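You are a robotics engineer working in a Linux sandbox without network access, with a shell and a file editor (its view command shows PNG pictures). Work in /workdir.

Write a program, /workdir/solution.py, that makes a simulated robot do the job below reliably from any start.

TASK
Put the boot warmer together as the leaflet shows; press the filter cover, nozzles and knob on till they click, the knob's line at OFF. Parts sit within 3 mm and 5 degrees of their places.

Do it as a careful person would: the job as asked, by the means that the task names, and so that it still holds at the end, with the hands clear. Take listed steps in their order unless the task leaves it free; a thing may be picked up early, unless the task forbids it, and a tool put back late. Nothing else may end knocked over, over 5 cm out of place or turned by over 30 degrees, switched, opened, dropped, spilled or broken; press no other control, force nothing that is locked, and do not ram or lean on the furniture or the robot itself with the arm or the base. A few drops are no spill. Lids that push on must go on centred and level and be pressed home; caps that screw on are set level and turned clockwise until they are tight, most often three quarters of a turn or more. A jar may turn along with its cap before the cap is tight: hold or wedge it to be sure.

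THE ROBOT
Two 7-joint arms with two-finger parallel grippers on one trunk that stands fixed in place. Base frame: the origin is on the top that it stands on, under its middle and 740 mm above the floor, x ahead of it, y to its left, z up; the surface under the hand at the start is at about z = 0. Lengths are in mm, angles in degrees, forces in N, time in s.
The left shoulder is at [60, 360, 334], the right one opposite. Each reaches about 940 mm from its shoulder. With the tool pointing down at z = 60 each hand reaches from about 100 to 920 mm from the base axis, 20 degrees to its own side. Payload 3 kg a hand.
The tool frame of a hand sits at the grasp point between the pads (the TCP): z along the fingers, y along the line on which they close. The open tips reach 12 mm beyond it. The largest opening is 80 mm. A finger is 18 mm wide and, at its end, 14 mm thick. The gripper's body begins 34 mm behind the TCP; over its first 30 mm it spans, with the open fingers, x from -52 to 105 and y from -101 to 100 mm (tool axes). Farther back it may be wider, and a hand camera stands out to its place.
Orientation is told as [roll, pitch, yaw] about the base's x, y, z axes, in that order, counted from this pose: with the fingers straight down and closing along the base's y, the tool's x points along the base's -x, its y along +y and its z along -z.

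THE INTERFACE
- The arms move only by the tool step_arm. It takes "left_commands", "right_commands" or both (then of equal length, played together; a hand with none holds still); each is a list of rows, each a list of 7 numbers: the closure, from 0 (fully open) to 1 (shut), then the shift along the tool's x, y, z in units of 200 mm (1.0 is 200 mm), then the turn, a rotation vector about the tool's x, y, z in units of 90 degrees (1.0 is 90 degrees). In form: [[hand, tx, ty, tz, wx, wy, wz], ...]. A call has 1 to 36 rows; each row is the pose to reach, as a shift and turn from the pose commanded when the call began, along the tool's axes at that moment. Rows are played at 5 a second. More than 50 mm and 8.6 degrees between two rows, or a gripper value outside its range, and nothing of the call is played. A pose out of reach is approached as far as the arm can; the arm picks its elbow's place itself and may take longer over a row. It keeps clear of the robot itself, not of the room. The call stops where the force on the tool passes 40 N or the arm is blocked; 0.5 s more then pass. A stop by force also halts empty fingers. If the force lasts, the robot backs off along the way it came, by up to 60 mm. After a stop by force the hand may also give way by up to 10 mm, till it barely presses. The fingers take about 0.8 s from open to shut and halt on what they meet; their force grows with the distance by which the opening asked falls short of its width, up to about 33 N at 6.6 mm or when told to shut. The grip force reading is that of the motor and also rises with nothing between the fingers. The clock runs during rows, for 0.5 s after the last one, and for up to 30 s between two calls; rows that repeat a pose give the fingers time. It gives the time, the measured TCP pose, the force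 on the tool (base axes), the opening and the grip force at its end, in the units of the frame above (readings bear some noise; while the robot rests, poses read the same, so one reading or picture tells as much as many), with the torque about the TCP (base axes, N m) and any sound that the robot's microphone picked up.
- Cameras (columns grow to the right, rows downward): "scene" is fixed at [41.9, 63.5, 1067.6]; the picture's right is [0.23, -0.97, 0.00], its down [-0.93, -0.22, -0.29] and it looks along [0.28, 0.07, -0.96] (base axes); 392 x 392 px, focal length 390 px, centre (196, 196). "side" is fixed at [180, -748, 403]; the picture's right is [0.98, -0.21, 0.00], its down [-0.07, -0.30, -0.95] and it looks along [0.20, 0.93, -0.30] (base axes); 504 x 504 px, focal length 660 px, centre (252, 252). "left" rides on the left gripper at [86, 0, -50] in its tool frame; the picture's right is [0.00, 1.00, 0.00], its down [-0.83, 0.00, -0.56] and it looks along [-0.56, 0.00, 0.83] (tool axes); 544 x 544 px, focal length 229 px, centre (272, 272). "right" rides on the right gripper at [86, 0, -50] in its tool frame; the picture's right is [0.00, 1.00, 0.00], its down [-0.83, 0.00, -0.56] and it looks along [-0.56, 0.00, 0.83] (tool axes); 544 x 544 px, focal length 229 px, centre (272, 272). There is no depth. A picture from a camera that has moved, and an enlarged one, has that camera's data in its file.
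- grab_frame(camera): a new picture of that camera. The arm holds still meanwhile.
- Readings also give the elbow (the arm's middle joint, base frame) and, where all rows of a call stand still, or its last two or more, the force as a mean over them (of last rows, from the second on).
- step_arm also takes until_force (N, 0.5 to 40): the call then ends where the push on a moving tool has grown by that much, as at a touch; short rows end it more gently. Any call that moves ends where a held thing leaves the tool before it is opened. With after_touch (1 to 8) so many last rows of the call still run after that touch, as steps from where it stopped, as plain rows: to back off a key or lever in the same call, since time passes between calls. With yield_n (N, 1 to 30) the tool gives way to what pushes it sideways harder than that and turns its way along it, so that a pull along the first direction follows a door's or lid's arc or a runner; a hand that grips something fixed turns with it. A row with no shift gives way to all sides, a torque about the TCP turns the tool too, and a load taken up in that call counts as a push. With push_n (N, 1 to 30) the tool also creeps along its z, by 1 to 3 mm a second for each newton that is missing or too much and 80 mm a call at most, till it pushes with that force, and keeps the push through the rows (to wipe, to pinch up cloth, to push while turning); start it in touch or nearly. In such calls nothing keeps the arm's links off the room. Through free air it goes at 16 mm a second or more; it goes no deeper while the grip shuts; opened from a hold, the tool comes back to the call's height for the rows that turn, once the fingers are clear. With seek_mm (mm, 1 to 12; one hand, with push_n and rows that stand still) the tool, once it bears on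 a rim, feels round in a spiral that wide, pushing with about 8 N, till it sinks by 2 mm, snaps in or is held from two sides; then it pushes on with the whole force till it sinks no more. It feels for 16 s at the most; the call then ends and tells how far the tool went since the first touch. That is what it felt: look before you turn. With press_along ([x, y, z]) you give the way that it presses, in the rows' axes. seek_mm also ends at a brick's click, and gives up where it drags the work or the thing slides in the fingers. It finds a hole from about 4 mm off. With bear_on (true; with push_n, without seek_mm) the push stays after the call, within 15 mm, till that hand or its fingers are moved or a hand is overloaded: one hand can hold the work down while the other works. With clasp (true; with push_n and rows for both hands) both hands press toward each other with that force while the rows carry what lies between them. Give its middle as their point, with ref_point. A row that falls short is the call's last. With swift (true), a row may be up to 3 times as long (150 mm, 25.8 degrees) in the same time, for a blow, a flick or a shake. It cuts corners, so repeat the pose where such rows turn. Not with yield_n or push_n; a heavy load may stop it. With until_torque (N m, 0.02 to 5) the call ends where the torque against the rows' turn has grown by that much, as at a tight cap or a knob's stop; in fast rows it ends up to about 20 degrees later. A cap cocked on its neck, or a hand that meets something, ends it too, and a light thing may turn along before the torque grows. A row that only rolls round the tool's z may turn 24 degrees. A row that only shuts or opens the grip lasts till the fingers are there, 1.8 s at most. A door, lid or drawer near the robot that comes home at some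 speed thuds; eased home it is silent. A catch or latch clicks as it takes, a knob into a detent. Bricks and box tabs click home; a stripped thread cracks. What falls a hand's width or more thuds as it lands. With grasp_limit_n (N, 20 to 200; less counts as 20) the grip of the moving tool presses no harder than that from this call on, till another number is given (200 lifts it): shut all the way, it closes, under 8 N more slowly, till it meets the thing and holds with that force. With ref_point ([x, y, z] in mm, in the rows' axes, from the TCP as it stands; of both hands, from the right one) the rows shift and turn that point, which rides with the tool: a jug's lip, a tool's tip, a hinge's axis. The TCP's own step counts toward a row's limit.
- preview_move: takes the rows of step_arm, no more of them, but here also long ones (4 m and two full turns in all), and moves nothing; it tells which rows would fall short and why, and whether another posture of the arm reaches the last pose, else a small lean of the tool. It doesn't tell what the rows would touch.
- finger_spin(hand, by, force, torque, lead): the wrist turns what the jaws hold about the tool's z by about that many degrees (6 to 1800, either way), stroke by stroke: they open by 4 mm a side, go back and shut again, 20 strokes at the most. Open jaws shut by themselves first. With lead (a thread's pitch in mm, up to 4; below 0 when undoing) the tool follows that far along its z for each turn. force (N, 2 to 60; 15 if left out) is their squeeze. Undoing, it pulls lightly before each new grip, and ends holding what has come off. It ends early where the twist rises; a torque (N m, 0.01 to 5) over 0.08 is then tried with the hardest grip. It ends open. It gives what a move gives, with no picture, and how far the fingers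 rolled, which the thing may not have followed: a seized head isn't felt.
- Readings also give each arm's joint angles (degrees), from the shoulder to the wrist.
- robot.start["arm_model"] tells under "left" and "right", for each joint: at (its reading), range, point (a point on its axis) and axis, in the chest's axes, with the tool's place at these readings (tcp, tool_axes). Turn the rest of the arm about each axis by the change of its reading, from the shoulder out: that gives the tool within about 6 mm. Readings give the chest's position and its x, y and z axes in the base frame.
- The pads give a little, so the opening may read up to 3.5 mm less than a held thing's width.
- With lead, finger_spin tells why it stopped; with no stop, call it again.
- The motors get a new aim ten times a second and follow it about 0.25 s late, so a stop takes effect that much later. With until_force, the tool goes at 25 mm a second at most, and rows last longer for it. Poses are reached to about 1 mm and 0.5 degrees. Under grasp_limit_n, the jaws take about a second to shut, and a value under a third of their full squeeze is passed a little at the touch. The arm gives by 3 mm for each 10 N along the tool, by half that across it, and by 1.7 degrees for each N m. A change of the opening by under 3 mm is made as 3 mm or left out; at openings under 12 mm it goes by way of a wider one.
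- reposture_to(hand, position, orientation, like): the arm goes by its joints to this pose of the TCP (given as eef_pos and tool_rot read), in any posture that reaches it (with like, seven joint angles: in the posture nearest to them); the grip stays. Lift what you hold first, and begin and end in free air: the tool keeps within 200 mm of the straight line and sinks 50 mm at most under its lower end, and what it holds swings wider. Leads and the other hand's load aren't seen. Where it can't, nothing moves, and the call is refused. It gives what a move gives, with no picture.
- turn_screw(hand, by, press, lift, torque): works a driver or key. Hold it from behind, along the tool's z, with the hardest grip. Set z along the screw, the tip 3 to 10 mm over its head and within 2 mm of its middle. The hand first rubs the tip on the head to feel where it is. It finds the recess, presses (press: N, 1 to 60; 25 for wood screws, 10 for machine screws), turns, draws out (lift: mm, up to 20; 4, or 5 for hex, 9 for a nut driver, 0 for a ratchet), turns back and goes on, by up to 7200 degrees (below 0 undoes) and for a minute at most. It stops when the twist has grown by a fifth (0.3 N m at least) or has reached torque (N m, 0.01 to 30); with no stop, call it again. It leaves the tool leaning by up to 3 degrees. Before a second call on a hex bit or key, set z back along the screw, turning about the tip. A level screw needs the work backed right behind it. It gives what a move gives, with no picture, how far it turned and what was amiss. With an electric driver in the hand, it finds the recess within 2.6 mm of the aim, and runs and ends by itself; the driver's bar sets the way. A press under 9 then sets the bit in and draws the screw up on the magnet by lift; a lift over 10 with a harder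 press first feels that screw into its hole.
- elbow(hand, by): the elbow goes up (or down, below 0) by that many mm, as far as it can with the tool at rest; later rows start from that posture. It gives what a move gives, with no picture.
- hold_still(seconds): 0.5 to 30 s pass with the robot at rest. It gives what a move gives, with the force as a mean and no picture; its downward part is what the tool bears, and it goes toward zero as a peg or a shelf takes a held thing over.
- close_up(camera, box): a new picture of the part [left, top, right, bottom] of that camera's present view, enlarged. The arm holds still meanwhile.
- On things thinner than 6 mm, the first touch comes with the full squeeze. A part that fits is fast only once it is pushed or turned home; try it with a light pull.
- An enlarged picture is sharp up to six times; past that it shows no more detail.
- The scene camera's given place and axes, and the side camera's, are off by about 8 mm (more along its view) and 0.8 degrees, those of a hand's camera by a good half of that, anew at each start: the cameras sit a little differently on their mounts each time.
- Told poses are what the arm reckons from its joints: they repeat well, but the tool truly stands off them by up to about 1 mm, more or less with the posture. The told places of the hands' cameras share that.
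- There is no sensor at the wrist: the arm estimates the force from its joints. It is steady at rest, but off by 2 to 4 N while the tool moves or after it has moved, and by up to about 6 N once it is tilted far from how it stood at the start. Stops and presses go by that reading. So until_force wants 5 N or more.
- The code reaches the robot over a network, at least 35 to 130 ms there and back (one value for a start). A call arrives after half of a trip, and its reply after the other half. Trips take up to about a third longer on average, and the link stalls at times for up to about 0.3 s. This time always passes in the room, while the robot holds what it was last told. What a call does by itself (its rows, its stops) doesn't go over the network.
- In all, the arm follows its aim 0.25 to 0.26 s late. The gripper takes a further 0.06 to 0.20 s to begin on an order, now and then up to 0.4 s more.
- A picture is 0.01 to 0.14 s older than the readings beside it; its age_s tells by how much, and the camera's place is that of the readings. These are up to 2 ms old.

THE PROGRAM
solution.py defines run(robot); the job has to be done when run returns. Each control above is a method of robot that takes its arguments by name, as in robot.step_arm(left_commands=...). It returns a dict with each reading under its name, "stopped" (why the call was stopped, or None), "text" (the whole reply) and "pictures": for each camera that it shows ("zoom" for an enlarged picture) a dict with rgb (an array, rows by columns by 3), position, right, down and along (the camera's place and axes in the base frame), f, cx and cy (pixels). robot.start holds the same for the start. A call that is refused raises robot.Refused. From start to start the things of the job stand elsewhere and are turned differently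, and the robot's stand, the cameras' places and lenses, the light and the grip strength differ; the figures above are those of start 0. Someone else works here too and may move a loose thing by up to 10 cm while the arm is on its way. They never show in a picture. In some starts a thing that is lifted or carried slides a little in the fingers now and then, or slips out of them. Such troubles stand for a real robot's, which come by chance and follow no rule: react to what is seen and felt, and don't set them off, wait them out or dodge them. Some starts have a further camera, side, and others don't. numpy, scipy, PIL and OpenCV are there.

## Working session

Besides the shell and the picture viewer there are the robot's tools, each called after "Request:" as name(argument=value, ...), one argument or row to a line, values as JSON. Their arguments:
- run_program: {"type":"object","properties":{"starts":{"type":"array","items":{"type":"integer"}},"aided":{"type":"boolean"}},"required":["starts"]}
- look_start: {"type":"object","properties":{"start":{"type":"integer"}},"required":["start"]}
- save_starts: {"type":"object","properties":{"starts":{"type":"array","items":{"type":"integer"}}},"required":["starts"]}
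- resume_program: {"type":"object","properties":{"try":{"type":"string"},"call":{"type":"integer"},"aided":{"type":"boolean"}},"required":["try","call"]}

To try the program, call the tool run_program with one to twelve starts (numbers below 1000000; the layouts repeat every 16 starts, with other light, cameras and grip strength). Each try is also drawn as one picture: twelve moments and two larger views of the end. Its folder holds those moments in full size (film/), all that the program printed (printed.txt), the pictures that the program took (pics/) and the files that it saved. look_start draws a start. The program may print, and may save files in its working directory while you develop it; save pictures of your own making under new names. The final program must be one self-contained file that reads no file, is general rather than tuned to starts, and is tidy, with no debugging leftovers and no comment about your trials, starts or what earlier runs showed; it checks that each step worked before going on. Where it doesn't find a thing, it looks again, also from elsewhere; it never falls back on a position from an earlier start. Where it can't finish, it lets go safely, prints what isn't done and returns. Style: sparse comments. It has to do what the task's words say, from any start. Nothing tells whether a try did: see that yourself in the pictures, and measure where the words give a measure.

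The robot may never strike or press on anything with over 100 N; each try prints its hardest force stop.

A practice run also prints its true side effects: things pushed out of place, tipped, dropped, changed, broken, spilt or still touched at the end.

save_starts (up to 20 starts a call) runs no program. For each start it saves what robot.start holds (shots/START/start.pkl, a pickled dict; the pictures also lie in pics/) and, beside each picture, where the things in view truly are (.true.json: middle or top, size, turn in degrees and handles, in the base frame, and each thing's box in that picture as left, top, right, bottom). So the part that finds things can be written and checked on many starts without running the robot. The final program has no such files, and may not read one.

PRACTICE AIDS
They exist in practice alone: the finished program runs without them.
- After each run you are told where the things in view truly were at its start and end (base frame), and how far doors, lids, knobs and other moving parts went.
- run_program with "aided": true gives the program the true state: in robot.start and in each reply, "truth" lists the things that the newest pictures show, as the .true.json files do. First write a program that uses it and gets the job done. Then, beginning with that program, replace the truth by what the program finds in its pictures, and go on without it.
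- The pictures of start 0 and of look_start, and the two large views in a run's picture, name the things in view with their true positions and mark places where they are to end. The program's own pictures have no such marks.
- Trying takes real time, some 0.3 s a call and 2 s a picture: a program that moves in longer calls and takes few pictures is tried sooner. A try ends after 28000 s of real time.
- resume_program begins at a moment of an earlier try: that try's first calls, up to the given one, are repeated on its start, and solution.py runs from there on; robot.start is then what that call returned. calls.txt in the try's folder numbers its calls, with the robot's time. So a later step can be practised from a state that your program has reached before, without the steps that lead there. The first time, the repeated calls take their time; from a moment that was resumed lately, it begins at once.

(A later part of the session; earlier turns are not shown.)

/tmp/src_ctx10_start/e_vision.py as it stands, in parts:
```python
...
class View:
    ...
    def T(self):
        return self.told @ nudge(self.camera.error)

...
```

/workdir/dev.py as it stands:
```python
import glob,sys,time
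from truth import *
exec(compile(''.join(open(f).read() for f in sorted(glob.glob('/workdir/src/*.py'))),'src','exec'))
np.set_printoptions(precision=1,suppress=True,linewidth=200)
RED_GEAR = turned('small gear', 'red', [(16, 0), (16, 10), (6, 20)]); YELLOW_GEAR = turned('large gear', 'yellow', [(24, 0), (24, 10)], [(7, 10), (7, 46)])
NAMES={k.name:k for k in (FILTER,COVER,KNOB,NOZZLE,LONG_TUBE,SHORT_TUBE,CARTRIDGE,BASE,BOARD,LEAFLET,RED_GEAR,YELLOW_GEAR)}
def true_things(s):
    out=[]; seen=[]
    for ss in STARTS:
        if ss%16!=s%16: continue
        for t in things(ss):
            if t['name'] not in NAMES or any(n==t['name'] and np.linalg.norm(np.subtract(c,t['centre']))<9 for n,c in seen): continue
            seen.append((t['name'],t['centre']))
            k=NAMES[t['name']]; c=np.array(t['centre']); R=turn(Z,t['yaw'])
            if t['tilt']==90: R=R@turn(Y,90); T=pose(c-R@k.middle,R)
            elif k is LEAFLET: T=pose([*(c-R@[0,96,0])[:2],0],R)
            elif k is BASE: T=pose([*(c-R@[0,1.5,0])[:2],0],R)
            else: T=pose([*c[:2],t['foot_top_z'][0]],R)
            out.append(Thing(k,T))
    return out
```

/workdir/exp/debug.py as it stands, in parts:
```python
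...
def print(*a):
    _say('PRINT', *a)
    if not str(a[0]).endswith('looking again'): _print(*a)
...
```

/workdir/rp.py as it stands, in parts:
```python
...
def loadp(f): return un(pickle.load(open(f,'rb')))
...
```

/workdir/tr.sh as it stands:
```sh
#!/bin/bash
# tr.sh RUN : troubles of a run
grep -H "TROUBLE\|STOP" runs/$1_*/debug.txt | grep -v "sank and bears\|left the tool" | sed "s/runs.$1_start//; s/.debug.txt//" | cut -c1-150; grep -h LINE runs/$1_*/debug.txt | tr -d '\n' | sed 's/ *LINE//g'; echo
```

Request:
run_program(
  starts=[101,103,105,109,111,100,102,106],
)

```text
start 101: the program ran to its end; ended at 877 s after 605 calls; force stops 0; side effects: none; picture: runs/044_start101/film.png
truly, at the start (base frame, mm): warmer base middle [363.0, 231.0, 43.0], turned -92.0 degrees; long tube middle [209.0, 497.0, 80.0], turned 28.0 degrees; long tube middle [178.0, 373.0, 80.0], turned 12.0 degrees; short tube middle [481.0, 566.0, 50.0], turned -176.0 degrees; short tube middle [273.0, 434.0, 50.0], turned 2.0 degrees; charcoal cartridge middle [483.0, 369.0, 21.0], turned 112.0 degrees; charcoal cartridge middle [272.0, 536.0, 21.0], turned 16.0 degrees; air filter middle [186.0, 305.0, 12.0], turned 95.0 degrees; nozzle middle [271.0, 11.0, 21.0], turned 176.0 degrees; nozzle middle [244.0, -97.0, 21.0], turned -112.0 degrees; nozzle middle [370.0, -49.0, 21.0], turned -51.0 degrees; nozzle middle [461.0, -63.0, 21.0], turned 44.0 degrees; filter cover middle [151.0, 157.0, 14.0], turned -126.0 degrees; timer knob middle [218.0, 81.0, 10.0], turned -111.0 degrees; leaflet middle [617.0, -515.0, 133.0], turned -90.0 degrees; peg board middle [378.0, 480.0, 18.0], turned -90.0 degrees
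truly, at the end (base frame, mm): warmer base middle [395.0, 228.0, 43.0], turned -98.0 degrees; long tube middle [455.0, 356.0, 142.0], turned -8.0 degrees; long tube middle [442.0, 267.0, 142.0], turned -41.0 degrees; short tube middle [428.0, 177.0, 112.0], turned 177.0 degrees; short tube middle [415.0, 89.0, 112.0], turned 24.0 degrees; charcoal cartridge middle [365.0, 305.0, 83.0], turned 81.0 degrees; charcoal cartridge middle [343.0, 163.0, 83.0], turned -98.0 degrees; air filter middle [354.0, 235.0, 74.0], turned -156.0 degrees; nozzle middle [455.0, 356.0, 229.0], turned -176.0 degrees; nozzle middle [428.0, 177.0, 169.0], turned -106.0 degrees; nozzle middle [442.0, 267.0, 229.0], turned -29.0 degrees; nozzle middle [415.0, 89.0, 169.0], turned 65.0 degrees; filter cover middle [354.0, 234.0, 76.0], turned 123.0 degrees; timer knob middle [334.0, 104.0, 73.0], turned -99.0 degrees

start 103: the program ran to its end; ended at 740 s after 519 calls; force stops 0; side effects: none; picture: runs/044_start103/film.png
truly, at the start (base frame, mm): warmer base middle [360.0, 115.0, 43.0], turned -90.0 degrees; long tube middle [325.0, 378.0, 32.0], turned -93.0 degrees; long tube middle [481.0, 47.0, 80.0], turned 112.0 degrees; short tube middle [155.0, 254.0, 50.0], turned 163.0 degrees; short tube middle [503.0, 448.0, 50.0], turned 48.0 degrees; charcoal cartridge middle [251.0, 422.0, 21.0], turned 68.0 degrees; charcoal cartridge middle [481.0, 205.0, 21.0], turned 110.0 degrees; air filter middle [206.0, 148.0, 12.0], turned -108.0 degrees; nozzle middle [278.0, -92.0, 21.0], turned -99.0 degrees; nozzle middle [151.0, -147.0, 21.0], turned -163.0 degrees; nozzle middle [466.0, -99.0, 21.0], turned -20.0 degrees; nozzle middle [352.0, -188.0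, 21.0], turned -170.0 degrees; filter cover middle [144.0, 12.0, 14.0], turned -115.0 degrees; timer knob middle [68.0, 57.0, 10.0], turned 73.0 degrees; leaflet middle [622.0, 124.0, 133.0], turned -90.0 degrees; peg board middle [378.0, 380.0, 18.0], turned -90.0 degrees
truly, at the end (base frame, mm): warmer base middle [397.0, 91.0, 43.0], turned -81.0 degrees; long tube middle [430.0, 142.0, 142.0], turned 100.0 degrees; long tube middle [415.0, 230.0, 142.0], turned 136.0 degrees; short tube middle [460.0, -36.0, 112.0], turned 142.0 degrees; short tube middle [444.0, 53.0, 112.0], turned -3.0 degrees; charcoal cartridge middle [368.0, 14.0, 83.0], turned -81.0 degrees; charcoal cartridge middle [345.0, 156.0, 83.0], turned 99.0 degrees; air filter middle [357.0, 84.0, 74.0], turned -90.0 degrees; nozzle middle [430.0, 142.0, 229.0], turned -9.0 degrees; nozzle middle [444.0, 53.0, 169.0], turned -135.0 degrees; nozzle middle [415.0, 230.0, 229.0], turned 94.0 degrees; nozzle middle [460.0, -36.0, 169.0], turned -161.0 degrees; filter cover middle [356.0, 84.0, 76.0], turned -75.0 degrees; timer knob middle [378.0, -46.0, 73.0], turned -82.0 degrees

start 105: the program ran to its end; ended at 928 s after 622 calls; force stops 0; side effects: none; picture: runs/044_start105/film.png
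truly, at the start (base frame, mm): warmer base middle [360.0, 315.0, 43.0], turned -90.0 degrees; long tube middle [475.0, 510.0, 80.0], turned -103.0 degrees; long tube middle [188.0, 483.0, 80.0], turned 74.0 degrees; short tube middle [156.0, 591.0, 50.0], turned 18.0 degrees; short tube middle [225.0, 541.0, 16.0], turned 89.0 degrees; charcoal cartridge middle [597.0, 628.0, 21.0], turned 167.0 degrees; charcoal cartridge middle [489.0, 675.0, 21.0], turned -24.0 degrees; air filter middle [217.0, 393.0, 12.0], turned -170.0 degrees; nozzle middle [367.0, 86.0, 21.0], turned -14.0 degrees; nozzle middle [416.0, -23.0, 21.0], turned -176.0 degrees; nozzle middle [459.0, 98.0, 21.0], turned -124.0 degrees; nozzle middle [531.0, 66.0, 21.0], turned -168.0 degrees; filter cover middle [184.0, 258.0, 14.0], turned -123.0 degrees; timer knob middle [157.0, 140.0, 10.0], turned -108.0 degrees; peg board middle [372.0, 578.0, 18.0], turned -91.0 degrees; leaflet middle [619.0, 339.0, 133.0], turned -89.0 degrees
truly, at the end (base frame, mm): warmer base middle [393.0, 307.0, 43.0], turned -100.0 degrees; long tube middle [455.0, 434.0, 142.0], turned -113.0 degrees; long tube middle [441.0, 345.0, 142.0], turned 5.0 degrees; short tube middle [426.0, 256.0, 112.0], turned -82.0 degrees; short tube middle [411.0, 168.0, 112.0], turned -3.0 degrees; charcoal cartridge middle [341.0, 243.0, 83.0], turned 80.0 degrees; charcoal cartridge middle [365.0, 386.0, 83.0], turned -99.0 degrees; air filter middle [352.0, 314.0, 74.0], turned -159.0 degrees; nozzle middle [441.0, 345.0, 229.0], turned -15.0 degrees; nozzle middle [411.0, 168.0, 169.0], turned -141.0 degrees; nozzle middle [455.0, 434.0, 229.0], turned -14.0 degrees; nozzle middle [426.0, 256.0, 169.0], turned -133.0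 degrees; filter cover middle [352.0, 314.0, 76.0], turned -171.0 degrees; timer knob middle [331.0, 184.0, 73.0], turned -99.0 degrees

start 109: the program ran to its end; ended at 991 s after 703 calls; force stops 1, the hardest at 40 N; side effects: none; picture: runs/044_start109/film.png
truly, at the start (base frame, mm): warmer base middle [359.0, 115.0, 43.0], turned -90.0 degrees; long tube middle [192.0, 251.0, 80.0], turned 106.0 degrees; long tube middle [456.0, 414.0, 80.0], turned 145.0 degrees; short tube middle [245.0, 295.0, 16.0], turned 118.0 degrees; short tube middle [353.0, 478.0, 50.0], turned 97.0 degrees; charcoal cartridge middle [468.0, 318.0, 21.0], turned 82.0 degrees; charcoal cartridge middle [203.0, 347.0, 21.0], turned 152.0 degrees; air filter middle [218.0, 107.0, 12.0], turned 35.0 degrees; nozzle middle [221.0, -81.0, 21.0], turned 36.0 degrees; nozzle middle [283.0, -217.0, 21.0], turned 26.0 degrees; nozzle middle [409.0, -110.0, 21.0], turned -58.0 degrees; nozzle middle [375.0, -190.0, 21.0], turned -116.0 degrees; filter cover middle [181.0, -5.0, 14.0], turned -88.0 degrees; timer knob middle [139.0, -78.0, 10.0], turned -66.0 degrees; leaflet middle [620.0, 114.0, 133.0], turned -89.0 degrees; peg board middle [375.0, 360.0, 18.0], turned -89.0 degrees
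truly, at the end (base frame, mm): warmer base middle [391.0, 92.0, 43.0], turned -99.0 degrees; long tube middle [438.0, 130.0, 142.0], turned 81.0 degrees; long tube middle [453.0, 219.0, 142.0], turned 113.0 degrees; short tube middle [409.0, -48.0, 112.0], turned -37.0 degrees; short tube middle [424.0, 41.0, 112.0], turned 28.0 degrees; charcoal cartridge middle [361.0, 169.0, 83.0], turned 81.0 degrees; charcoal cartridge middle [339.0, 28.0, 83.0], turned -99.0 degrees; air filter middle [349.0, 99.0, 74.0], turned -25.0 degrees; nozzle middle [424.0, 41.0, 169.0], turned 87.0 degrees; nozzle middle [409.0, -48.0, 169.0], turned 47.0 degrees; nozzle middle [453.0, 219.0, 229.0], turned 38.0 degrees; nozzle middle [438.0, 130.0, 229.0], turned -97.0 degrees; filter cover middle [350.0, 99.0, 76.0], turned -112.0 degrees; timer knob middle [329.0, -31.0, 73.0], turned -97.0 degrees

start 111: the program ran to its end; ended at 725 s after 493 calls; force stops 0; side effects: none; picture: runs/044_start111/film.png
truly, at the start (base frame, mm): warmer base middle [371.0, 132.0, 43.0], turned -86.0 degrees; long tube middle [217.0, 370.0, 80.0], turned -118.0 degrees; long tube middle [205.0, 134.0, 80.0], turned -79.0 degrees; short tube middle [480.0, 458.0, 50.0], turned 123.0 degrees; short tube middle [226.0, 485.0, 50.0], turned 10.0 degrees; charcoal cartridge middle [568.0, 340.0, 21.0], turned 23.0 degrees; charcoal cartridge middle [164.0, 63.0, 21.0], turned -95.0 degrees; air filter middle [116.0, 146.0, 12.0], turned 53.0 degrees; nozzle middle [292.0, -145.0, 21.0], turned 120.0 degrees; nozzle middle [294.0, -254.0, 21.0], turned -170.0 degrees; nozzle middle [412.0, -113.0, 21.0], turned 127.0 degrees; nozzle middle [436.0, -230.0, 21.0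], turned -55.0 degrees; filter cover middle [219.0, -17.0, 14.0], turned -125.0 degrees; timer knob middle [137.0, -70.0, 10.0], turned 172.0 degrees; leaflet middle [610.0, 77.0, 133.0], turned -91.0 degrees; peg board middle [378.0, 380.0, 18.0], turned -90.0 degrees
truly, at the end (base frame, mm): warmer base middle [371.0, 132.0, 43.0], turned -86.0 degrees; long tube middle [217.0, 370.0, 80.0], turned -118.0 degrees; long tube middle [205.0, 134.0, 80.0], turned -79.0 degrees; short tube middle [480.0, 458.0, 50.0], turned 123.0 degrees; short tube middle [226.0, 485.0, 50.0], turned 10.0 degrees; charcoal cartridge middle [622.0, 324.0, 9.0], turned 106.0 degrees; charcoal cartridge middle [325.0, 200.0, 83.0], turned -86.0 degrees; air filter middle [330.0, 130.0, 74.0], turned 19.0 degrees; nozzle middle [292.0, -145.0, 21.0], turned 120.0 degrees; nozzle middle [294.0, -254.0, 21.0], turned -170.0 degrees; nozzle middle [412.0, -113.0, 21.0], turned 127.0 degrees; nozzle middle [436.0, -230.0, 21.0], turned -55.0 degrees; filter cover middle [330.0, 129.0, 76.0], turned -151.0 degrees; timer knob middle [137.0, -70.0, 10.0], turned 172.0 degrees
stopped: no charcoal cartridge can be found and reached
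not fitted: charcoal cartridge, timer knob, long tube, long tube, short tube, short tube, nozzle, nozzle, nozzle, nozzle

start 100: the program ran to its end; ended at 840 s after 572 calls; force stops 0; side effects: none; picture: runs/044_start100/film.png
truly, at the start (base frame, mm): warmer base middle [371.0, 233.0, 43.0], turned -91.0 degrees; long tube middle [167.0, 440.0, 80.0], turned 10.0 degrees; long tube middle [352.0, 582.0, 80.0], turned 124.0 degrees; short tube middle [244.0, 377.0, 50.0], turned -100.0 degrees; short tube middle [240.0, 439.0, 50.0], turned -67.0 degrees; charcoal cartridge middle [530.0, 552.0, 21.0], turned -110.0 degrees; charcoal cartridge middle [254.0, 516.0, 21.0], turned -158.0 degrees; air filter middle [183.0, 247.0, 12.0], turned 27.0 degrees; nozzle middle [324.0, 0.0, 21.0], turned 81.0 degrees; nozzle middle [297.0, -110.0, 21.0], turned 78.0 degrees; nozzle middle [407.0, 5.0, 21.0], turned 36.0 degrees; nozzle middle [496.0, -109.0, 21.0], turned -96.0 degrees; filter cover middle [167.0, 159.0, 14.0], turned 17.0 degrees; timer knob middle [150.0, 65.0, 10.0], turned 161.0 degrees; leaflet middle [584.0, 273.0, 133.0], turned -87.0 degrees; peg board middle [378.0, 480.0, 18.0], turned -90.0 degrees
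truly, at the end (base frame, mm): warmer base middle [371.0, 233.0, 43.0], turned -91.0 degrees; long tube middle [412.0, 278.0, 142.0], turned -95.0 degrees; long tube middle [413.0, 368.0, 142.0], turned 109.0 degrees; short tube middle [411.0, 188.0, 112.0], turned -101.0 degrees; short tube middle [410.0, 98.0, 112.0], turned -53.0 degrees; charcoal cartridge middle [331.0, 306.0, 83.0], turned 89.0 degrees; charcoal cartridge middle [329.0, 162.0, 83.0], turned 89.0 degrees; air filter middle [330.0, 233.0, 74.0], turned -34.0 degrees; nozzle middle [412.0, 278.0, 229.0], turned 81.0 degrees; nozzle middle [411.0, 188.0, 169.0], turned 92.0 degrees; nozzle middle [413.0, 368.0, 229.0], turned -10.0 degrees; nozzle middle [410.0, 98.0, 169.0], turned -52.0 degrees; filter cover middle [330.0, 234.0, 76.0], turned -14.0 degrees; timer knob middle [328.0, 102.0, 73.0], turned -91.0 degrees

start 102: the program ran to its end; ended at 660 s after 468 calls; force stops 0; side effects: none; picture: runs/044_start102/film.png
truly, at the start (base frame, mm): warmer base middle [350.0, 396.0, 43.0], turned -88.0 degrees; long tube middle [485.0, 451.0, 80.0], turned -66.0 degrees; long tube middle [199.0, 416.0, 80.0], turned -144.0 degrees; short tube middle [441.0, 763.0, 50.0], turned 175.0 degrees; short tube middle [407.0, 647.0, 50.0], turned 13.0 degrees; charcoal cartridge middle [212.0, 700.0, 21.0], turned 80.0 degrees; charcoal cartridge middle [197.0, 592.0, 21.0], turned 24.0 degrees; air filter middle [103.0, 577.0, 12.0], turned -1.0 degrees; nozzle middle [226.0, 182.0, 21.0], turned -117.0 degrees; nozzle middle [339.0, 53.0, 21.0], turned 51.0 degrees; nozzle middle [376.0, 175.0, 21.0], turned -95.0 degrees; nozzle middle [536.0, 108.0, 21.0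], turned 42.0 degrees; filter cover middle [125.0, 220.0, 14.0], turned 85.0 degrees; timer knob middle [207.0, 83.0, 10.0], turned 178.0 degrees; large gear middle [408.0, -97.0, 23.0], turned -76.0 degrees; small gear middle [358.0, -23.0, 10.0], turned -79.0 degrees
truly, at the end (base frame, mm): warmer base middle [351.0, 396.0, 43.0], turned -88.0 degrees; long tube middle [386.0, 533.0, 142.0], turned -50.0 degrees; long tube middle [389.0, 443.0, 142.0], turned -172.0 degrees; short tube middle [396.0, 263.0, 112.0], turned 86.0 degrees; short tube middle [393.0, 353.0, 112.0], turned -74.0 degrees; charcoal cartridge middle [306.0, 466.0, 83.0], turned 92.0 degrees; charcoal cartridge middle [312.0, 323.0, 83.0], turned -87.0 degrees; air filter middle [310.0, 394.0, 74.0], turned -99.0 degrees; nozzle middle [393.0, 353.0, 169.0], turned -144.0 degrees; nozzle middle [389.0, 443.0, 229.0], turned 54.0 degrees; nozzle middle [386.0, 533.0, 229.0], turned -18.0 degrees; nozzle middle [396.0, 263.0, 169.0], turned 60.0 degrees; filter cover middle [309.0, 394.0, 76.0], turned 70.0 degrees; timer knob middle [314.0, 263.0, 73.0], turned -86.0 degrees

start 106: the program ran to its end; ended at 1196 s after 804 calls; force stops 0; side effects: none; picture: runs/044_start106/film.png
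truly, at the start (base frame, mm): warmer base middle [359.0, 315.0, 43.0], turned -90.0 degrees; long tube middle [125.0, 469.0, 80.0], turned 172.0 degrees; long tube middle [162.0, 541.0, 80.0], turned -1.0 degrees; short tube middle [478.0, 373.0, 50.0], turned -28.0 degrees; short tube middle [206.0, 617.0, 50.0], turned 170.0 degrees; charcoal cartridge middle [181.0, 478.0, 21.0], turned -155.0 degrees; charcoal cartridge middle [120.0, 228.0, 21.0], turned 101.0 degrees; air filter middle [207.0, 335.0, 12.0], turned -46.0 degrees; nozzle middle [382.0, 83.0, 21.0], turned 113.0 degrees; nozzle middle [350.0, -22.0, 21.0], turned -51.0 degrees; nozzle middle [455.0, 89.0, 21.0], turned 85.0 degrees; nozzle middle [471.0, 16.0, 21.0], turned -153.0 degrees; filter cover middle [214.0, 171.0, 14.0], turned -130.0 degrees; timer knob middle [186.0, 72.0, 10.0], turned 157.0 degrees; leaflet middle [620.0, 325.0, 133.0], turned -89.0 degrees; peg board middle [378.0, 580.0, 18.0], turned -90.0 degrees
truly, at the end (base frame, mm): warmer base middle [402.0, 309.0, 43.0], turned -98.0 degrees; long tube middle [684.0, 44.0, 16.0], turned -39.0 degrees; long tube middle [461.0, 437.0, 142.0], turned -114.0 degrees; short tube middle [561.0, 681.0, 50.0], turned 2.0 degrees; short tube middle [140.0, -80.0, 50.0], turned 27.0 degrees; charcoal cartridge middle [352.0, 244.0, 83.0], turned 82.0 degrees; charcoal cartridge middle [371.0, 386.0, 83.0], turned -98.0 degrees; air filter middle [361.0, 315.0, 74.0], turned -93.0 degrees; nozzle middle [382.0, 83.0, 21.0], turned 113.0 degrees; nozzle middle [350.0, -22.0, 21.0], turned -51.0 degrees; nozzle middle [455.0, 89.0, 21.0], turned 85.0 degrees; nozzle middle [471.0, 16.0, 21.0], turned -153.0 degrees; filter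 cover middle [361.0, 315.0, 76.0], turned -79.0 degrees; timer knob middle [343.0, 184.0, 73.0], turned -99.0 degrees
stopped: no long tube can be found and reached
not fitted: long tube, short tube, short tube, nozzle, nozzle, nozzle, nozzle
```

```bash
cd /workdir; ./tr.sh 044; for s in 111 106; do echo; grep -nE "^(STOCK|TROUBLE|==|  INSPECT|  confirm)" runs/044_start$s/debug.txt | cut -c1-330 | tail -32; done
```

```text
100:TROUBLE #79 the air filter seems to have been moved
101:TROUBLE #161 the filter cover has slipped out of the hand
105:TROUBLE #164 the charcoal cartridge has slipped out of the hand
105:TROUBLE #261 reposture_to was refused: it found no way there; nothing moved
105:TROUBLE #263 reposture_to was refused: it found no way there; nothing moved
106:TROUBLE #358 the long tube has slipped out of the hand
106:TROUBLE #469 no long tube can be found and reached
106:TROUBLE #525 no long tube can be found and reached
106:TROUBLE #580 no long tube can be found and reached
106:TROUBLE #635 no long tube can be found and reached
106:TROUBLE #690 no long tube can be found and reached
106:TROUBLE #745 no long tube can be found and reached
106:TROUBLE #800 no long tube can be found and reached
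109:TROUBLE #86 the air filter has slipped out of the hand
109:  #367 t536.0 step l {'push_n': 29} [329.1 -32.2  95. ] F [1.5 1.1 0.9] gap 5.6 0.4 STOP stopped in row 3 (left hand): the force on the tool passe
109:TROUBLE #379 the long tube has slipped out of the hand
111:TROUBLE #167 the charcoal cartridge has slipped out of the hand
111:TROUBLE #239 no charcoal cartridge can be found and reached
111:TROUBLE #288 no charcoal cartridge can be found and reached
111:TROUBLE #338 no charcoal cartridge can be found and reached
111:TROUBLE #388 no charcoal cartridge can be found and reached
111:TROUBLE #438 no charcoal cartridge can be found and reached
111:TROUBLE #488 no charcoal cartridge can be found and reached
 0.5 0.4 1.3 0.8 0.9 0.7 2.2

6:  confirm timer knob [137.5 -69.1  10. ] 1.66 True
7:STOCK #58 base(370,132,43) leaf(586,79,132) boar(379,380,8) nozz(413,-113,21) nozz(436,-229,21) nozz(293,-145,21) nozz(295,-254,21) filt(117,147,12) cart(570,340,21) cart(164,64,21) knob(137,-69,10) long(204,134,80) long(216,371,80) cove(219,-17,14) shor(480,460,50) shor(226,486,50)
8:== #58 air filter air filter [116.9 146.8  12. ] FIT right tilt 0 z 28 cost 15 4 s
34:== #93 filter cover filter cover [218.7 -16.5  14. ] FIT right tilt 0 z 21 cost 4 0 s
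61:== #117 charcoal cartridge charcoal cartridge [164.1  64.4  21. ] FIT right tilt 0 z 44 cost 13 2 s
87:== #149 charcoal cartridge charcoal cartridge [570.  340.1  21. ] FIT left tilt -15 z 35 cost 20 1 s
97:TROUBLE #167 the charcoal cartridge has slipped out of the hand
102:  INSPECT #239 charcoal cartridge [624.4 323.7   9.1] -> [622.3 324.2   9. ] tilt 90 share 0.72 3 views 0.89
103:STOCK #239 base(370,132,43) leaf(586,79,132) boar(379,381,8) nozz(413,-112,21) nozz(436,-229,21) nozz(293,-145,21) nozz(295,-254,21) knob(137,-69,10) long(204,134,80) long(216,371,80) shor(480,459,50) shor(226,486,50) cart~(622,324,9)
104:== #239 charcoal cartridge NONE 15 s
105:TROUBLE #239 no charcoal cartridge can be found and reached
107:STOCK #288 base(370,132,43) leaf(587,79,132) boar(379,380,8) nozz(413,-112,21) nozz(437,-229,21) nozz(293,-145,21) nozz(295,-254,21) knob(138,-69,10) long(204,134,80) long(216,371,80) shor(480,460,50) shor(226,486,50) cart~(624,324,9)
108:== #288 charcoal cartridge NONE 12 s
109:TROUBLE #288 no charcoal cartridge can be found and reached
111:STOCK #338 base(370,132,43) leaf(586,79,132) boar(379,380,8) nozz(413,-113,21) nozz(437,-229,21) nozz(293,-145,21) nozz(295,-254,21) knob(137,-70,10) long(204,134,80) long(216,371,80) shor(480,460,50) shor(226,486,50) cart~(624,324,9)
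112:== #338 charcoal cartridge NONE 4 s
113:TROUBLE #338 no charcoal cartridge can be found and reached
115:STOCK #388 base(370,132,43) leaf(586,79,132) boar(379,380,8) nozz(413,-112,21) nozz(437,-229,21) nozz(293,-145,21) nozz(295,-254,21) knob(137,-69,10) long(204,134,80) long(216,371,80) shor(480,460,50) shor(226,486,50) cart~(624,324,9)
116:== #388 charcoal cartridge NONE 13 s
117:TROUBLE #388 no charcoal cartridge can be found and reached
119:STOCK #438 base(370,132,43) leaf(586,79,132) boar(379,380,8) nozz(413,-113,21) nozz(436,-229,21) nozz(293,-145,21) nozz(295,-254,21) knob(137,-69,10) long(204,134,80) long(216,371,80) shor(480,460,50) shor(226,486,50) cart~(624,324,9)
120:== #438 charcoal cartridge NONE 12 s
121:TROUBLE #438 no charcoal cartridge can be found and reached
123:STOCK #488 base(370,132,43) leaf(586,79,132) boar(379,380,8) nozz(413,-112,21) nozz(436,-229,21) nozz(293,-145,21) nozz(295,-254,21) knob(137,-69,10) long(204,134,80) long(217,371,80) shor(480,460,50) shor(226,486,50) cart~(624,324,9)
124:== #488 charcoal cartridge NONE 13 s
125:TROUBLE #488 no charcoal cartridge can be found and reached

79:== #144 filter cover filter cover [213.5 170.   14. ] FIT right tilt 0 z 21 cost 4 1 s
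104:== #170 charcoal cartridge charcoal cartridge [121.  228.8  21. ] FIT left tilt 60 z 40 cost 22 3 s
128:== #205 charcoal cartridge long tube [161.5 541.9  80. ] ASIDE [160. 200.   0.] tip 0 left tilt 45 z 143 cost 10 18 s
146:== #226 charcoal cartridge long tube [124.6 469.   80. ] ASIDE [600. -60.   0.] tip 0 left tilt 60 z 142 cost 20 17 s
163:== #250 charcoal cartridge short tube [204.9 617.4  50. ] ASIDE [140. -80.   0.] tip 0 left tilt 15 z 84 cost 5 12 s
179:== #274 charcoal cartridge charcoal cartridge [180.5 479.2  21. ] FIT left tilt 45 z 42 cost 17 2 s
203:== #304 timer knob timer knob [186.5  71.6  10. ] FIT right tilt 0 z 23 cost 8 4 s
244:== #343 long tube long tube [600.3 -60.3  80. ] FIT left tilt 0 z 144 cost 2 3 s
252:TROUBLE #358 the long tube has slipped out of the hand
257:  INSPECT #440 long tube [672.   31.7  17.6] -> [684.5  43.8  16. ] tilt 90 share 0.78 3 views 0.95
258:STOCK #440 base(401,309,43) leaf(596,324,132) boar(378,581,8) nozz(382,83,21) nozz(350,-23,21) nozz(455,89,21) nozz(472,16,21) long(159,200,80) shor(560,682,50) shor(139,-80,50) long~(684,44,16)
259:== #440 long tube long tube [159.3 199.9  80. ] FIT right tilt 30 z 144 cost 9 4 s
282:== #469 long tube NONE 5 s
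283:TROUBLE #469 no long tube can be found and reached
285:STOCK #525 base(401,309,43) leaf(596,324,132) boar(378,580,8) nozz(382,83,21) nozz(350,-23,21) nozz(455,89,21) nozz(472,16,21) shor(561,682,50) shor(139,-81,50) long~(685,44,16)
286:== #525 long tube NONE 5 s
287:TROUBLE #525 no long tube can be found and reached
289:STOCK #580 base(401,309,43) leaf(596,324,132) boar(378,580,8) nozz(382,83,21) nozz(350,-23,21) nozz(455,89,21) nozz(472,16,21) shor(561,682,50) shor(139,-81,50) long~(685,45,16)
290:== #580 long tube NONE 5 s
291:TROUBLE #580 no long tube can be found and reached
293:STOCK #635 base(401,309,43) leaf(596,324,132) boar(378,580,8) nozz(382,83,21) nozz(350,-23,21) nozz(455,89,21) nozz(472,16,21) shor(561,682,50) shor(139,-81,50) long~(685,44,16)
294:== #635 long tube NONE 5 s
295:TROUBLE #635 no long tube can be found and reached
297:STOCK #690 base(401,310,43) leaf(595,324,132) boar(378,580,8) nozz(382,83,21) nozz(350,-23,21) nozz(455,89,21) nozz(471,16,21) shor(560,682,50) shor(139,-81,50) long~(684,45,16)
298:== #690 long tube NONE 4 s
299:TROUBLE #690 no long tube can be found and reached
301:STOCK #745 base(401,310,43) leaf(596,324,132) boar(378,580,8) nozz(382,83,21) nozz(350,-23,21) nozz(455,89,21) nozz(472,16,21) shor(561,682,50) shor(139,-81,50) long~(684,45,16)
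302:== #745 long tube NONE 4 s
303:TROUBLE #745 no long tube can be found and reached
305:STOCK #800 base(401,309,43) leaf(596,324,132) boar(378,581,8) nozz(382,83,21) nozz(350,-23,21) nozz(455,89,21) nozz(471,16,21) shor(560,682,50) shor(139,-80,50) long~(685,45,16)
306:== #800 long tube NONE 4 s
307:TROUBLE #800 no long tube can be found and reached
```

View /workdir/runs/044_start106/film.png

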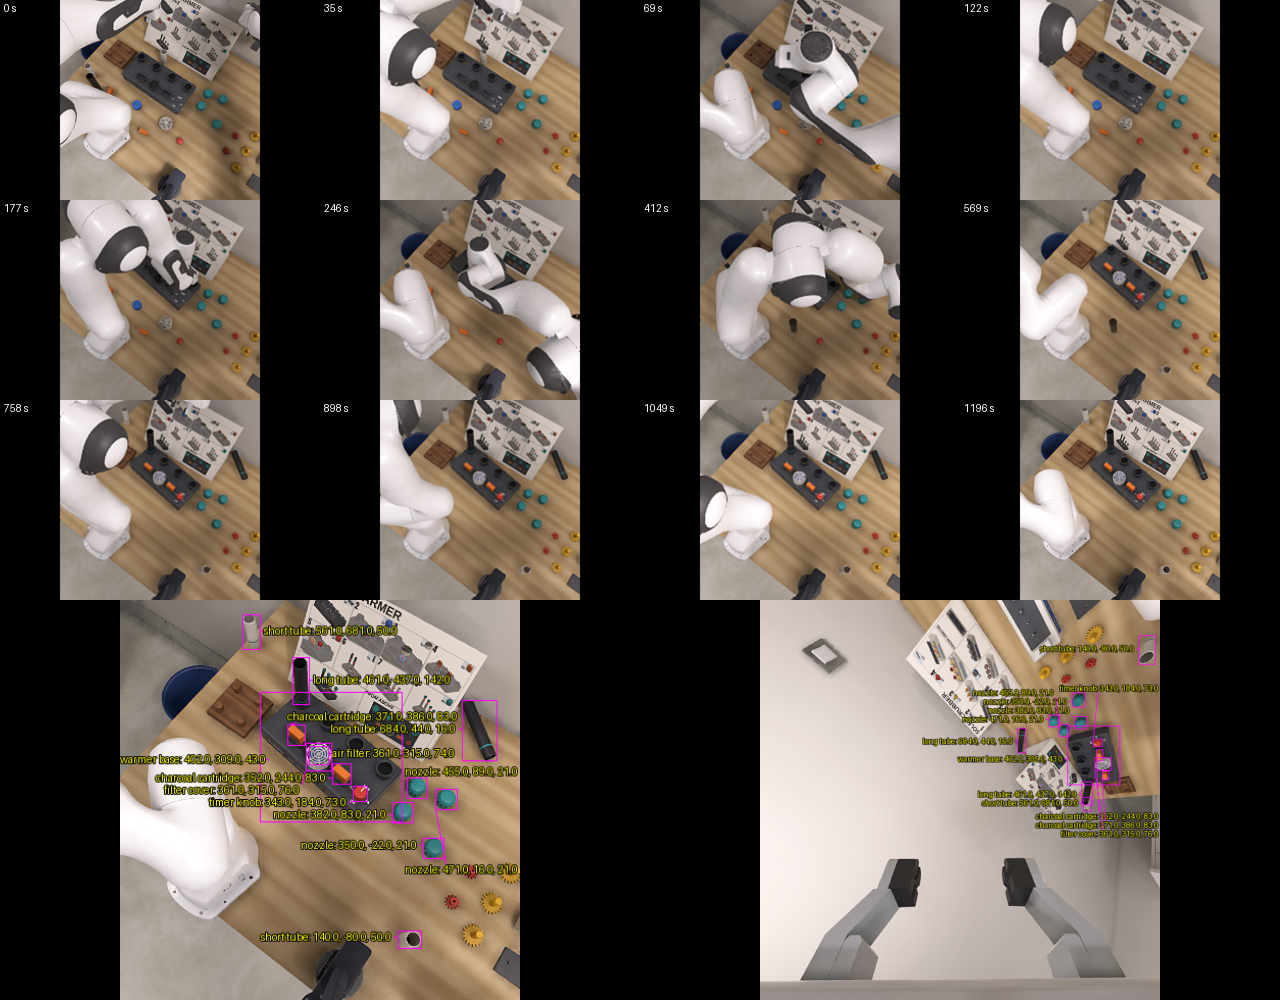

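View /workdir/runs/044_start111/film.png

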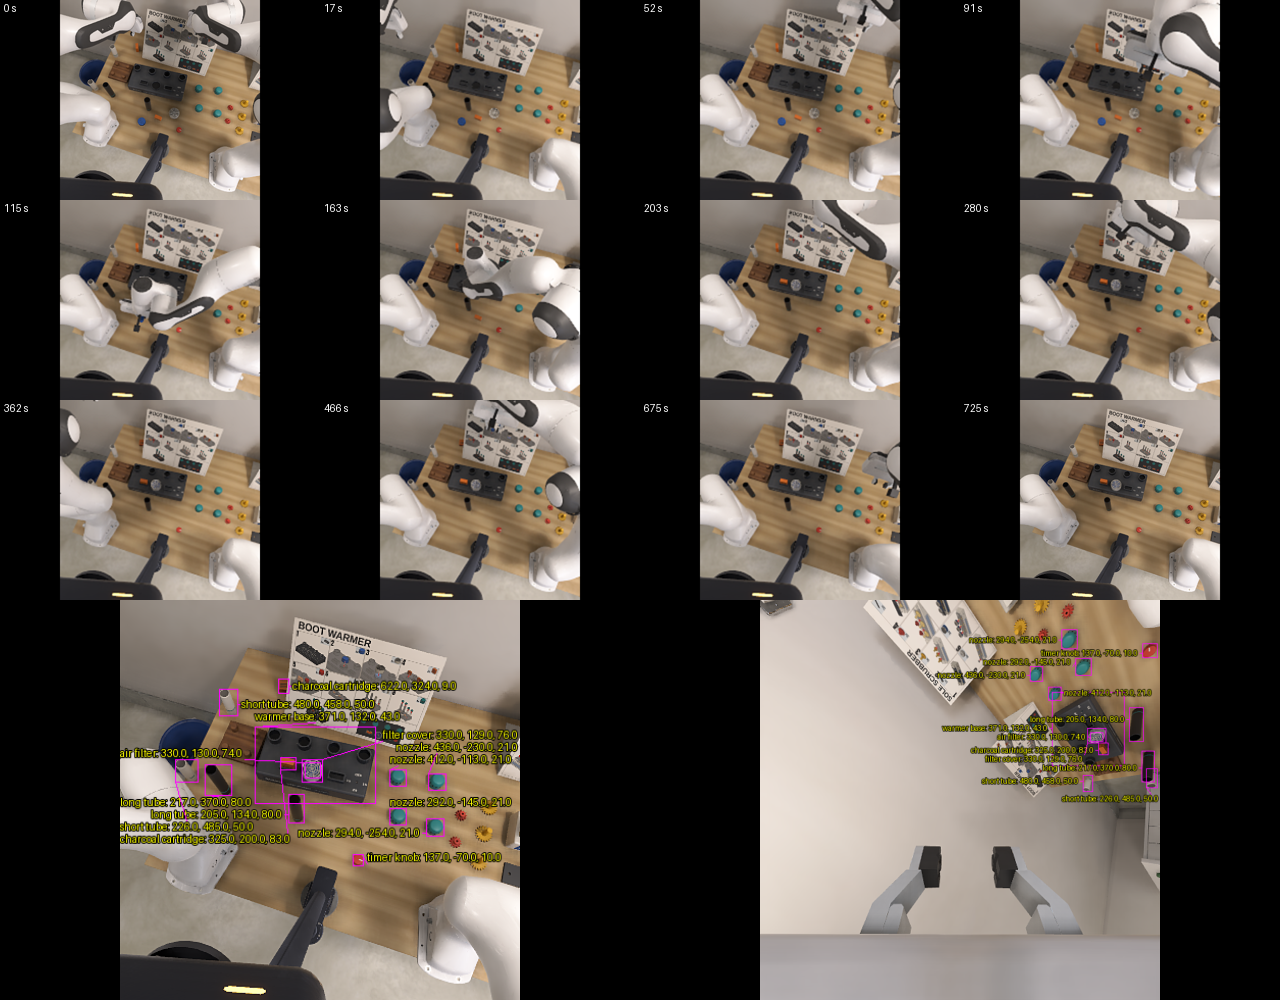

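```bash
cd /workdir && export OMP_NUM_THREADS=1 && python3 - <<'EOF'
import sys; sys.path.insert(0,'/workdir')
from rp import *
ims=[]
for f in ('runs/044_start111/ins239.pkl','runs/044_start106/ins440.pkl'):
    part,g,views,things=loadp(f); ims.append(np.hstack([v.rgb[...,::-1] for v in views])); print([v.T[:3,3] for v in views])
views,_=loadp('runs/044_start106/stock440.pkl')
print([v.T[:3,3] for v in views])
cv2.imwrite('/tmp/a.png',cv2.resize(np.vstack(ims),None,fx=.8,fy=.8))
cv2.imwrite('/tmp/b.png',cv2.resize(np.vstack([np.hstack([v.rgb[...,::-1] for v in views[i:i+3]]) for i in (0,5)]),None,fx=.95,fy=.95))
EOF
```

```text
[array([383.1, 323.4, 368. ]), array([619.9, 501.4, 369.2]), array([502.4, 532.5, 367.9])]
[array([435.3,  30.8, 361.8]), array([597.4, 268. , 362.4]), array([ 598.8, -220.3,  366.6])]Traceback (most recent call last):
  File "<stdin>", line 6, in <module>
  File "/workdir/rp.py", line 12, in loadp
    def loadp(f): return un(pickle.load(open(f,'rb')))
                                        ~~~~^^^^^^^^
FileNotFoundError: [Errno 2] No such file or directory: 'runs/044_start106/stock440.pkl'
```

View /tmp/a.png

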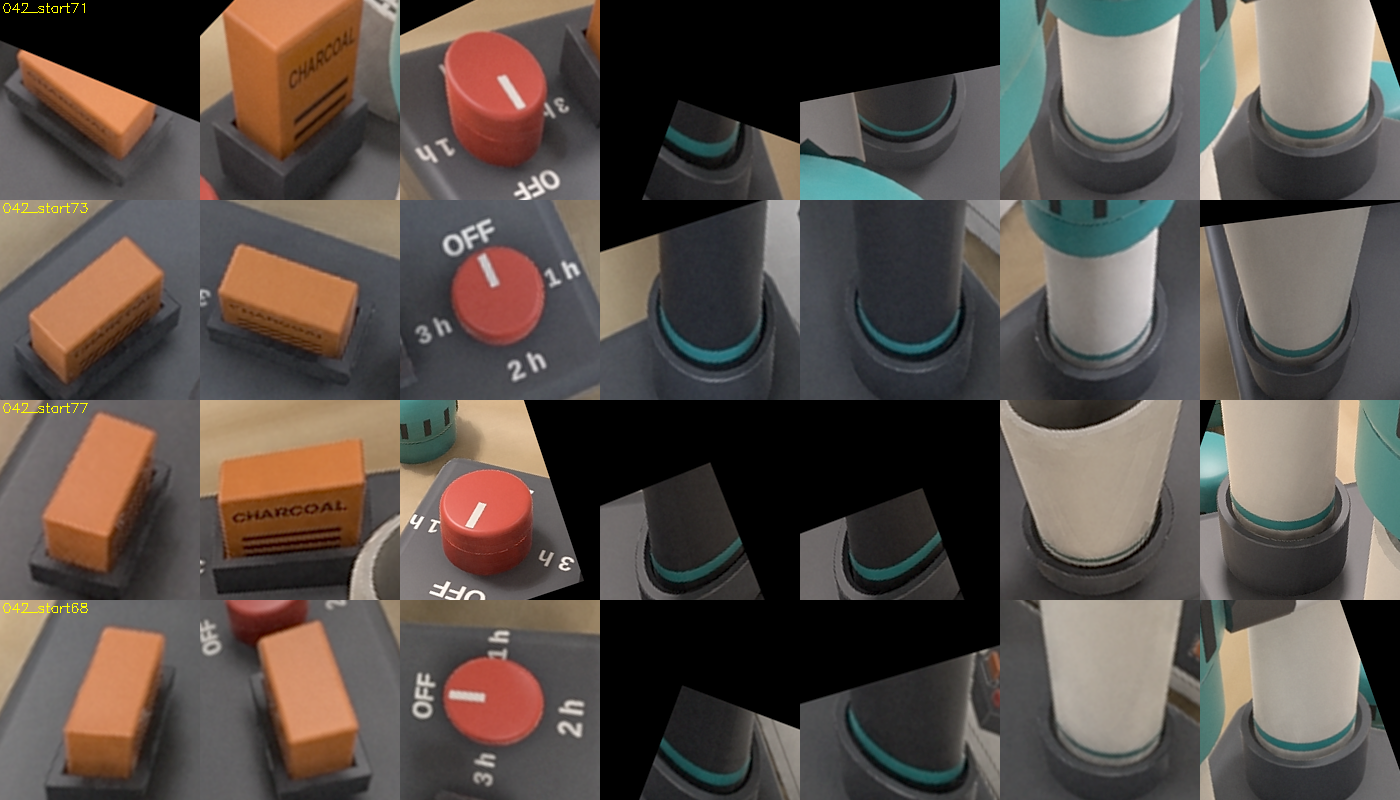

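View /tmp/b.png

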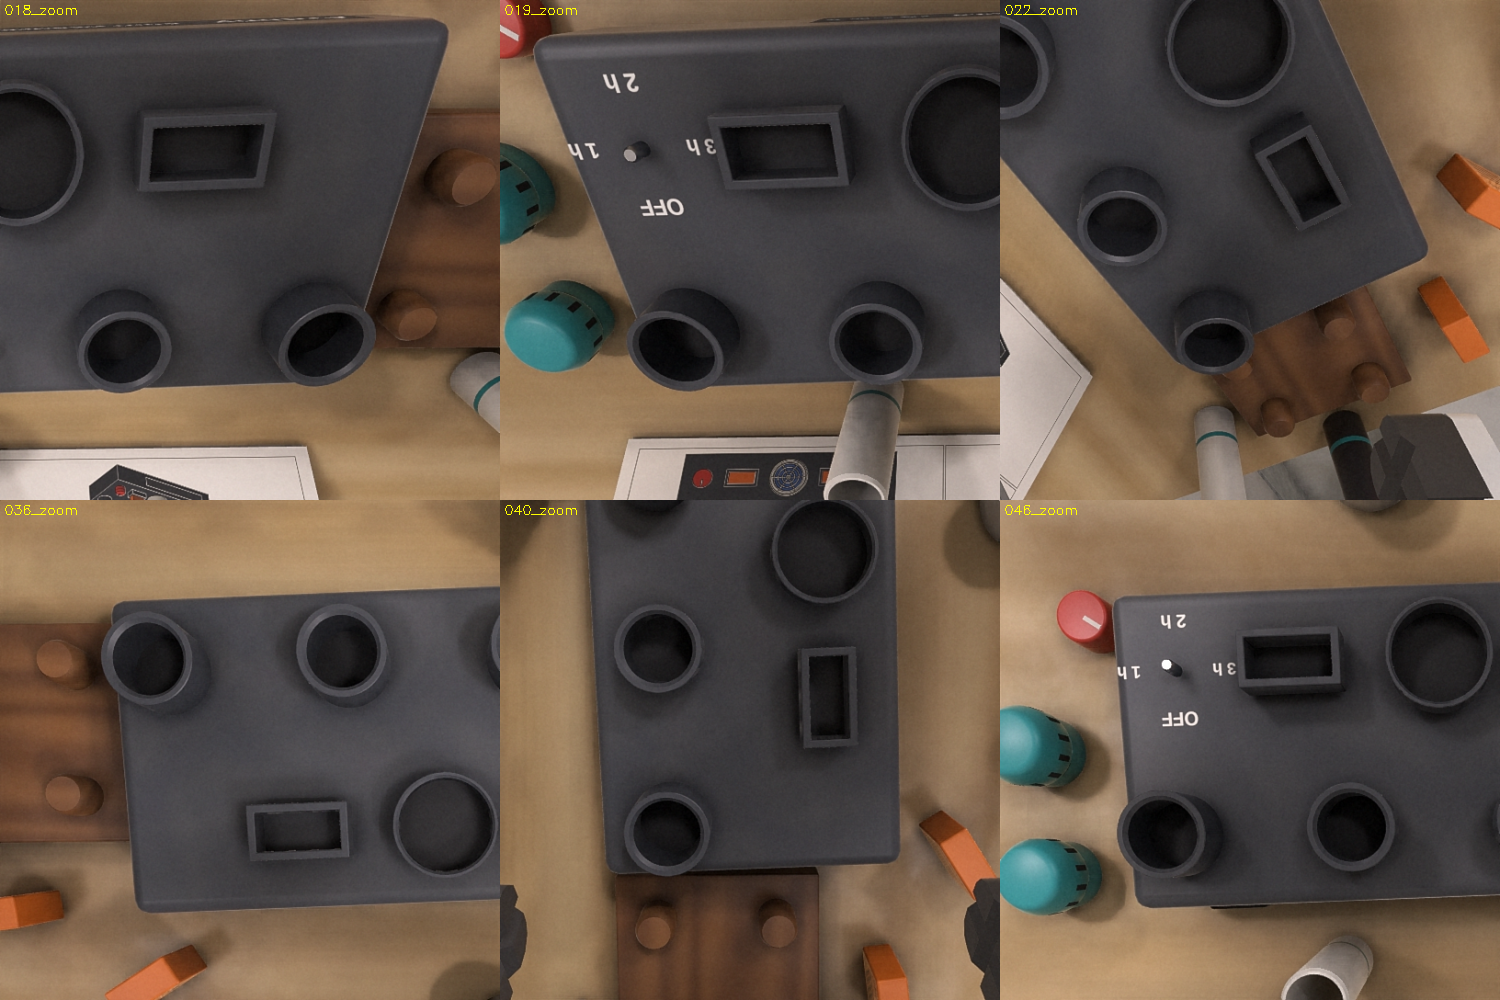

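```bash
cd /workdir && export OMP_NUM_THREADS=1 && rm /tmp/a.png /tmp/b.png; python3 - <<'EOF'
import sys; sys.path.insert(0,'/workdir')
from rp import *
ims=[]
for f in ('runs/044_start111/ins239.pkl','runs/044_start106/ins440.pkl'):
    part,g,views,things=loadp(f); ims.append(np.hstack([v.rgb[...,::-1] for v in views]))
cv2.imwrite('/tmp/a.png',cv2.resize(np.vstack(ims),None,fx=.8,fy=.8))
views,_=loadp(sorted(glob.glob('runs/044_start106/stock*.pkl'))[1])
print([v.T[:3,3] for v in views])
cv2.imwrite('/tmp/b.png',np.hstack([views[i].rgb[...,::-1] for i in (1,2,7)]))
EOF
```

```text
[array([258.2, 676.9, 471.4]), array([357.7, 865. , 432.9]), array([486.5, 698.5, 472.1]), array([466.6, 348.3, 442.1]), array([291.2, 396. , 412. ]), array([261.7, -61. , 474. ]), array([ 362.2, -249.7,  433.2]), array([491.7, -80.9, 473.7]), array([469. , 270.5, 443.8]), array([289.5, 218.8, 413. ])]
```

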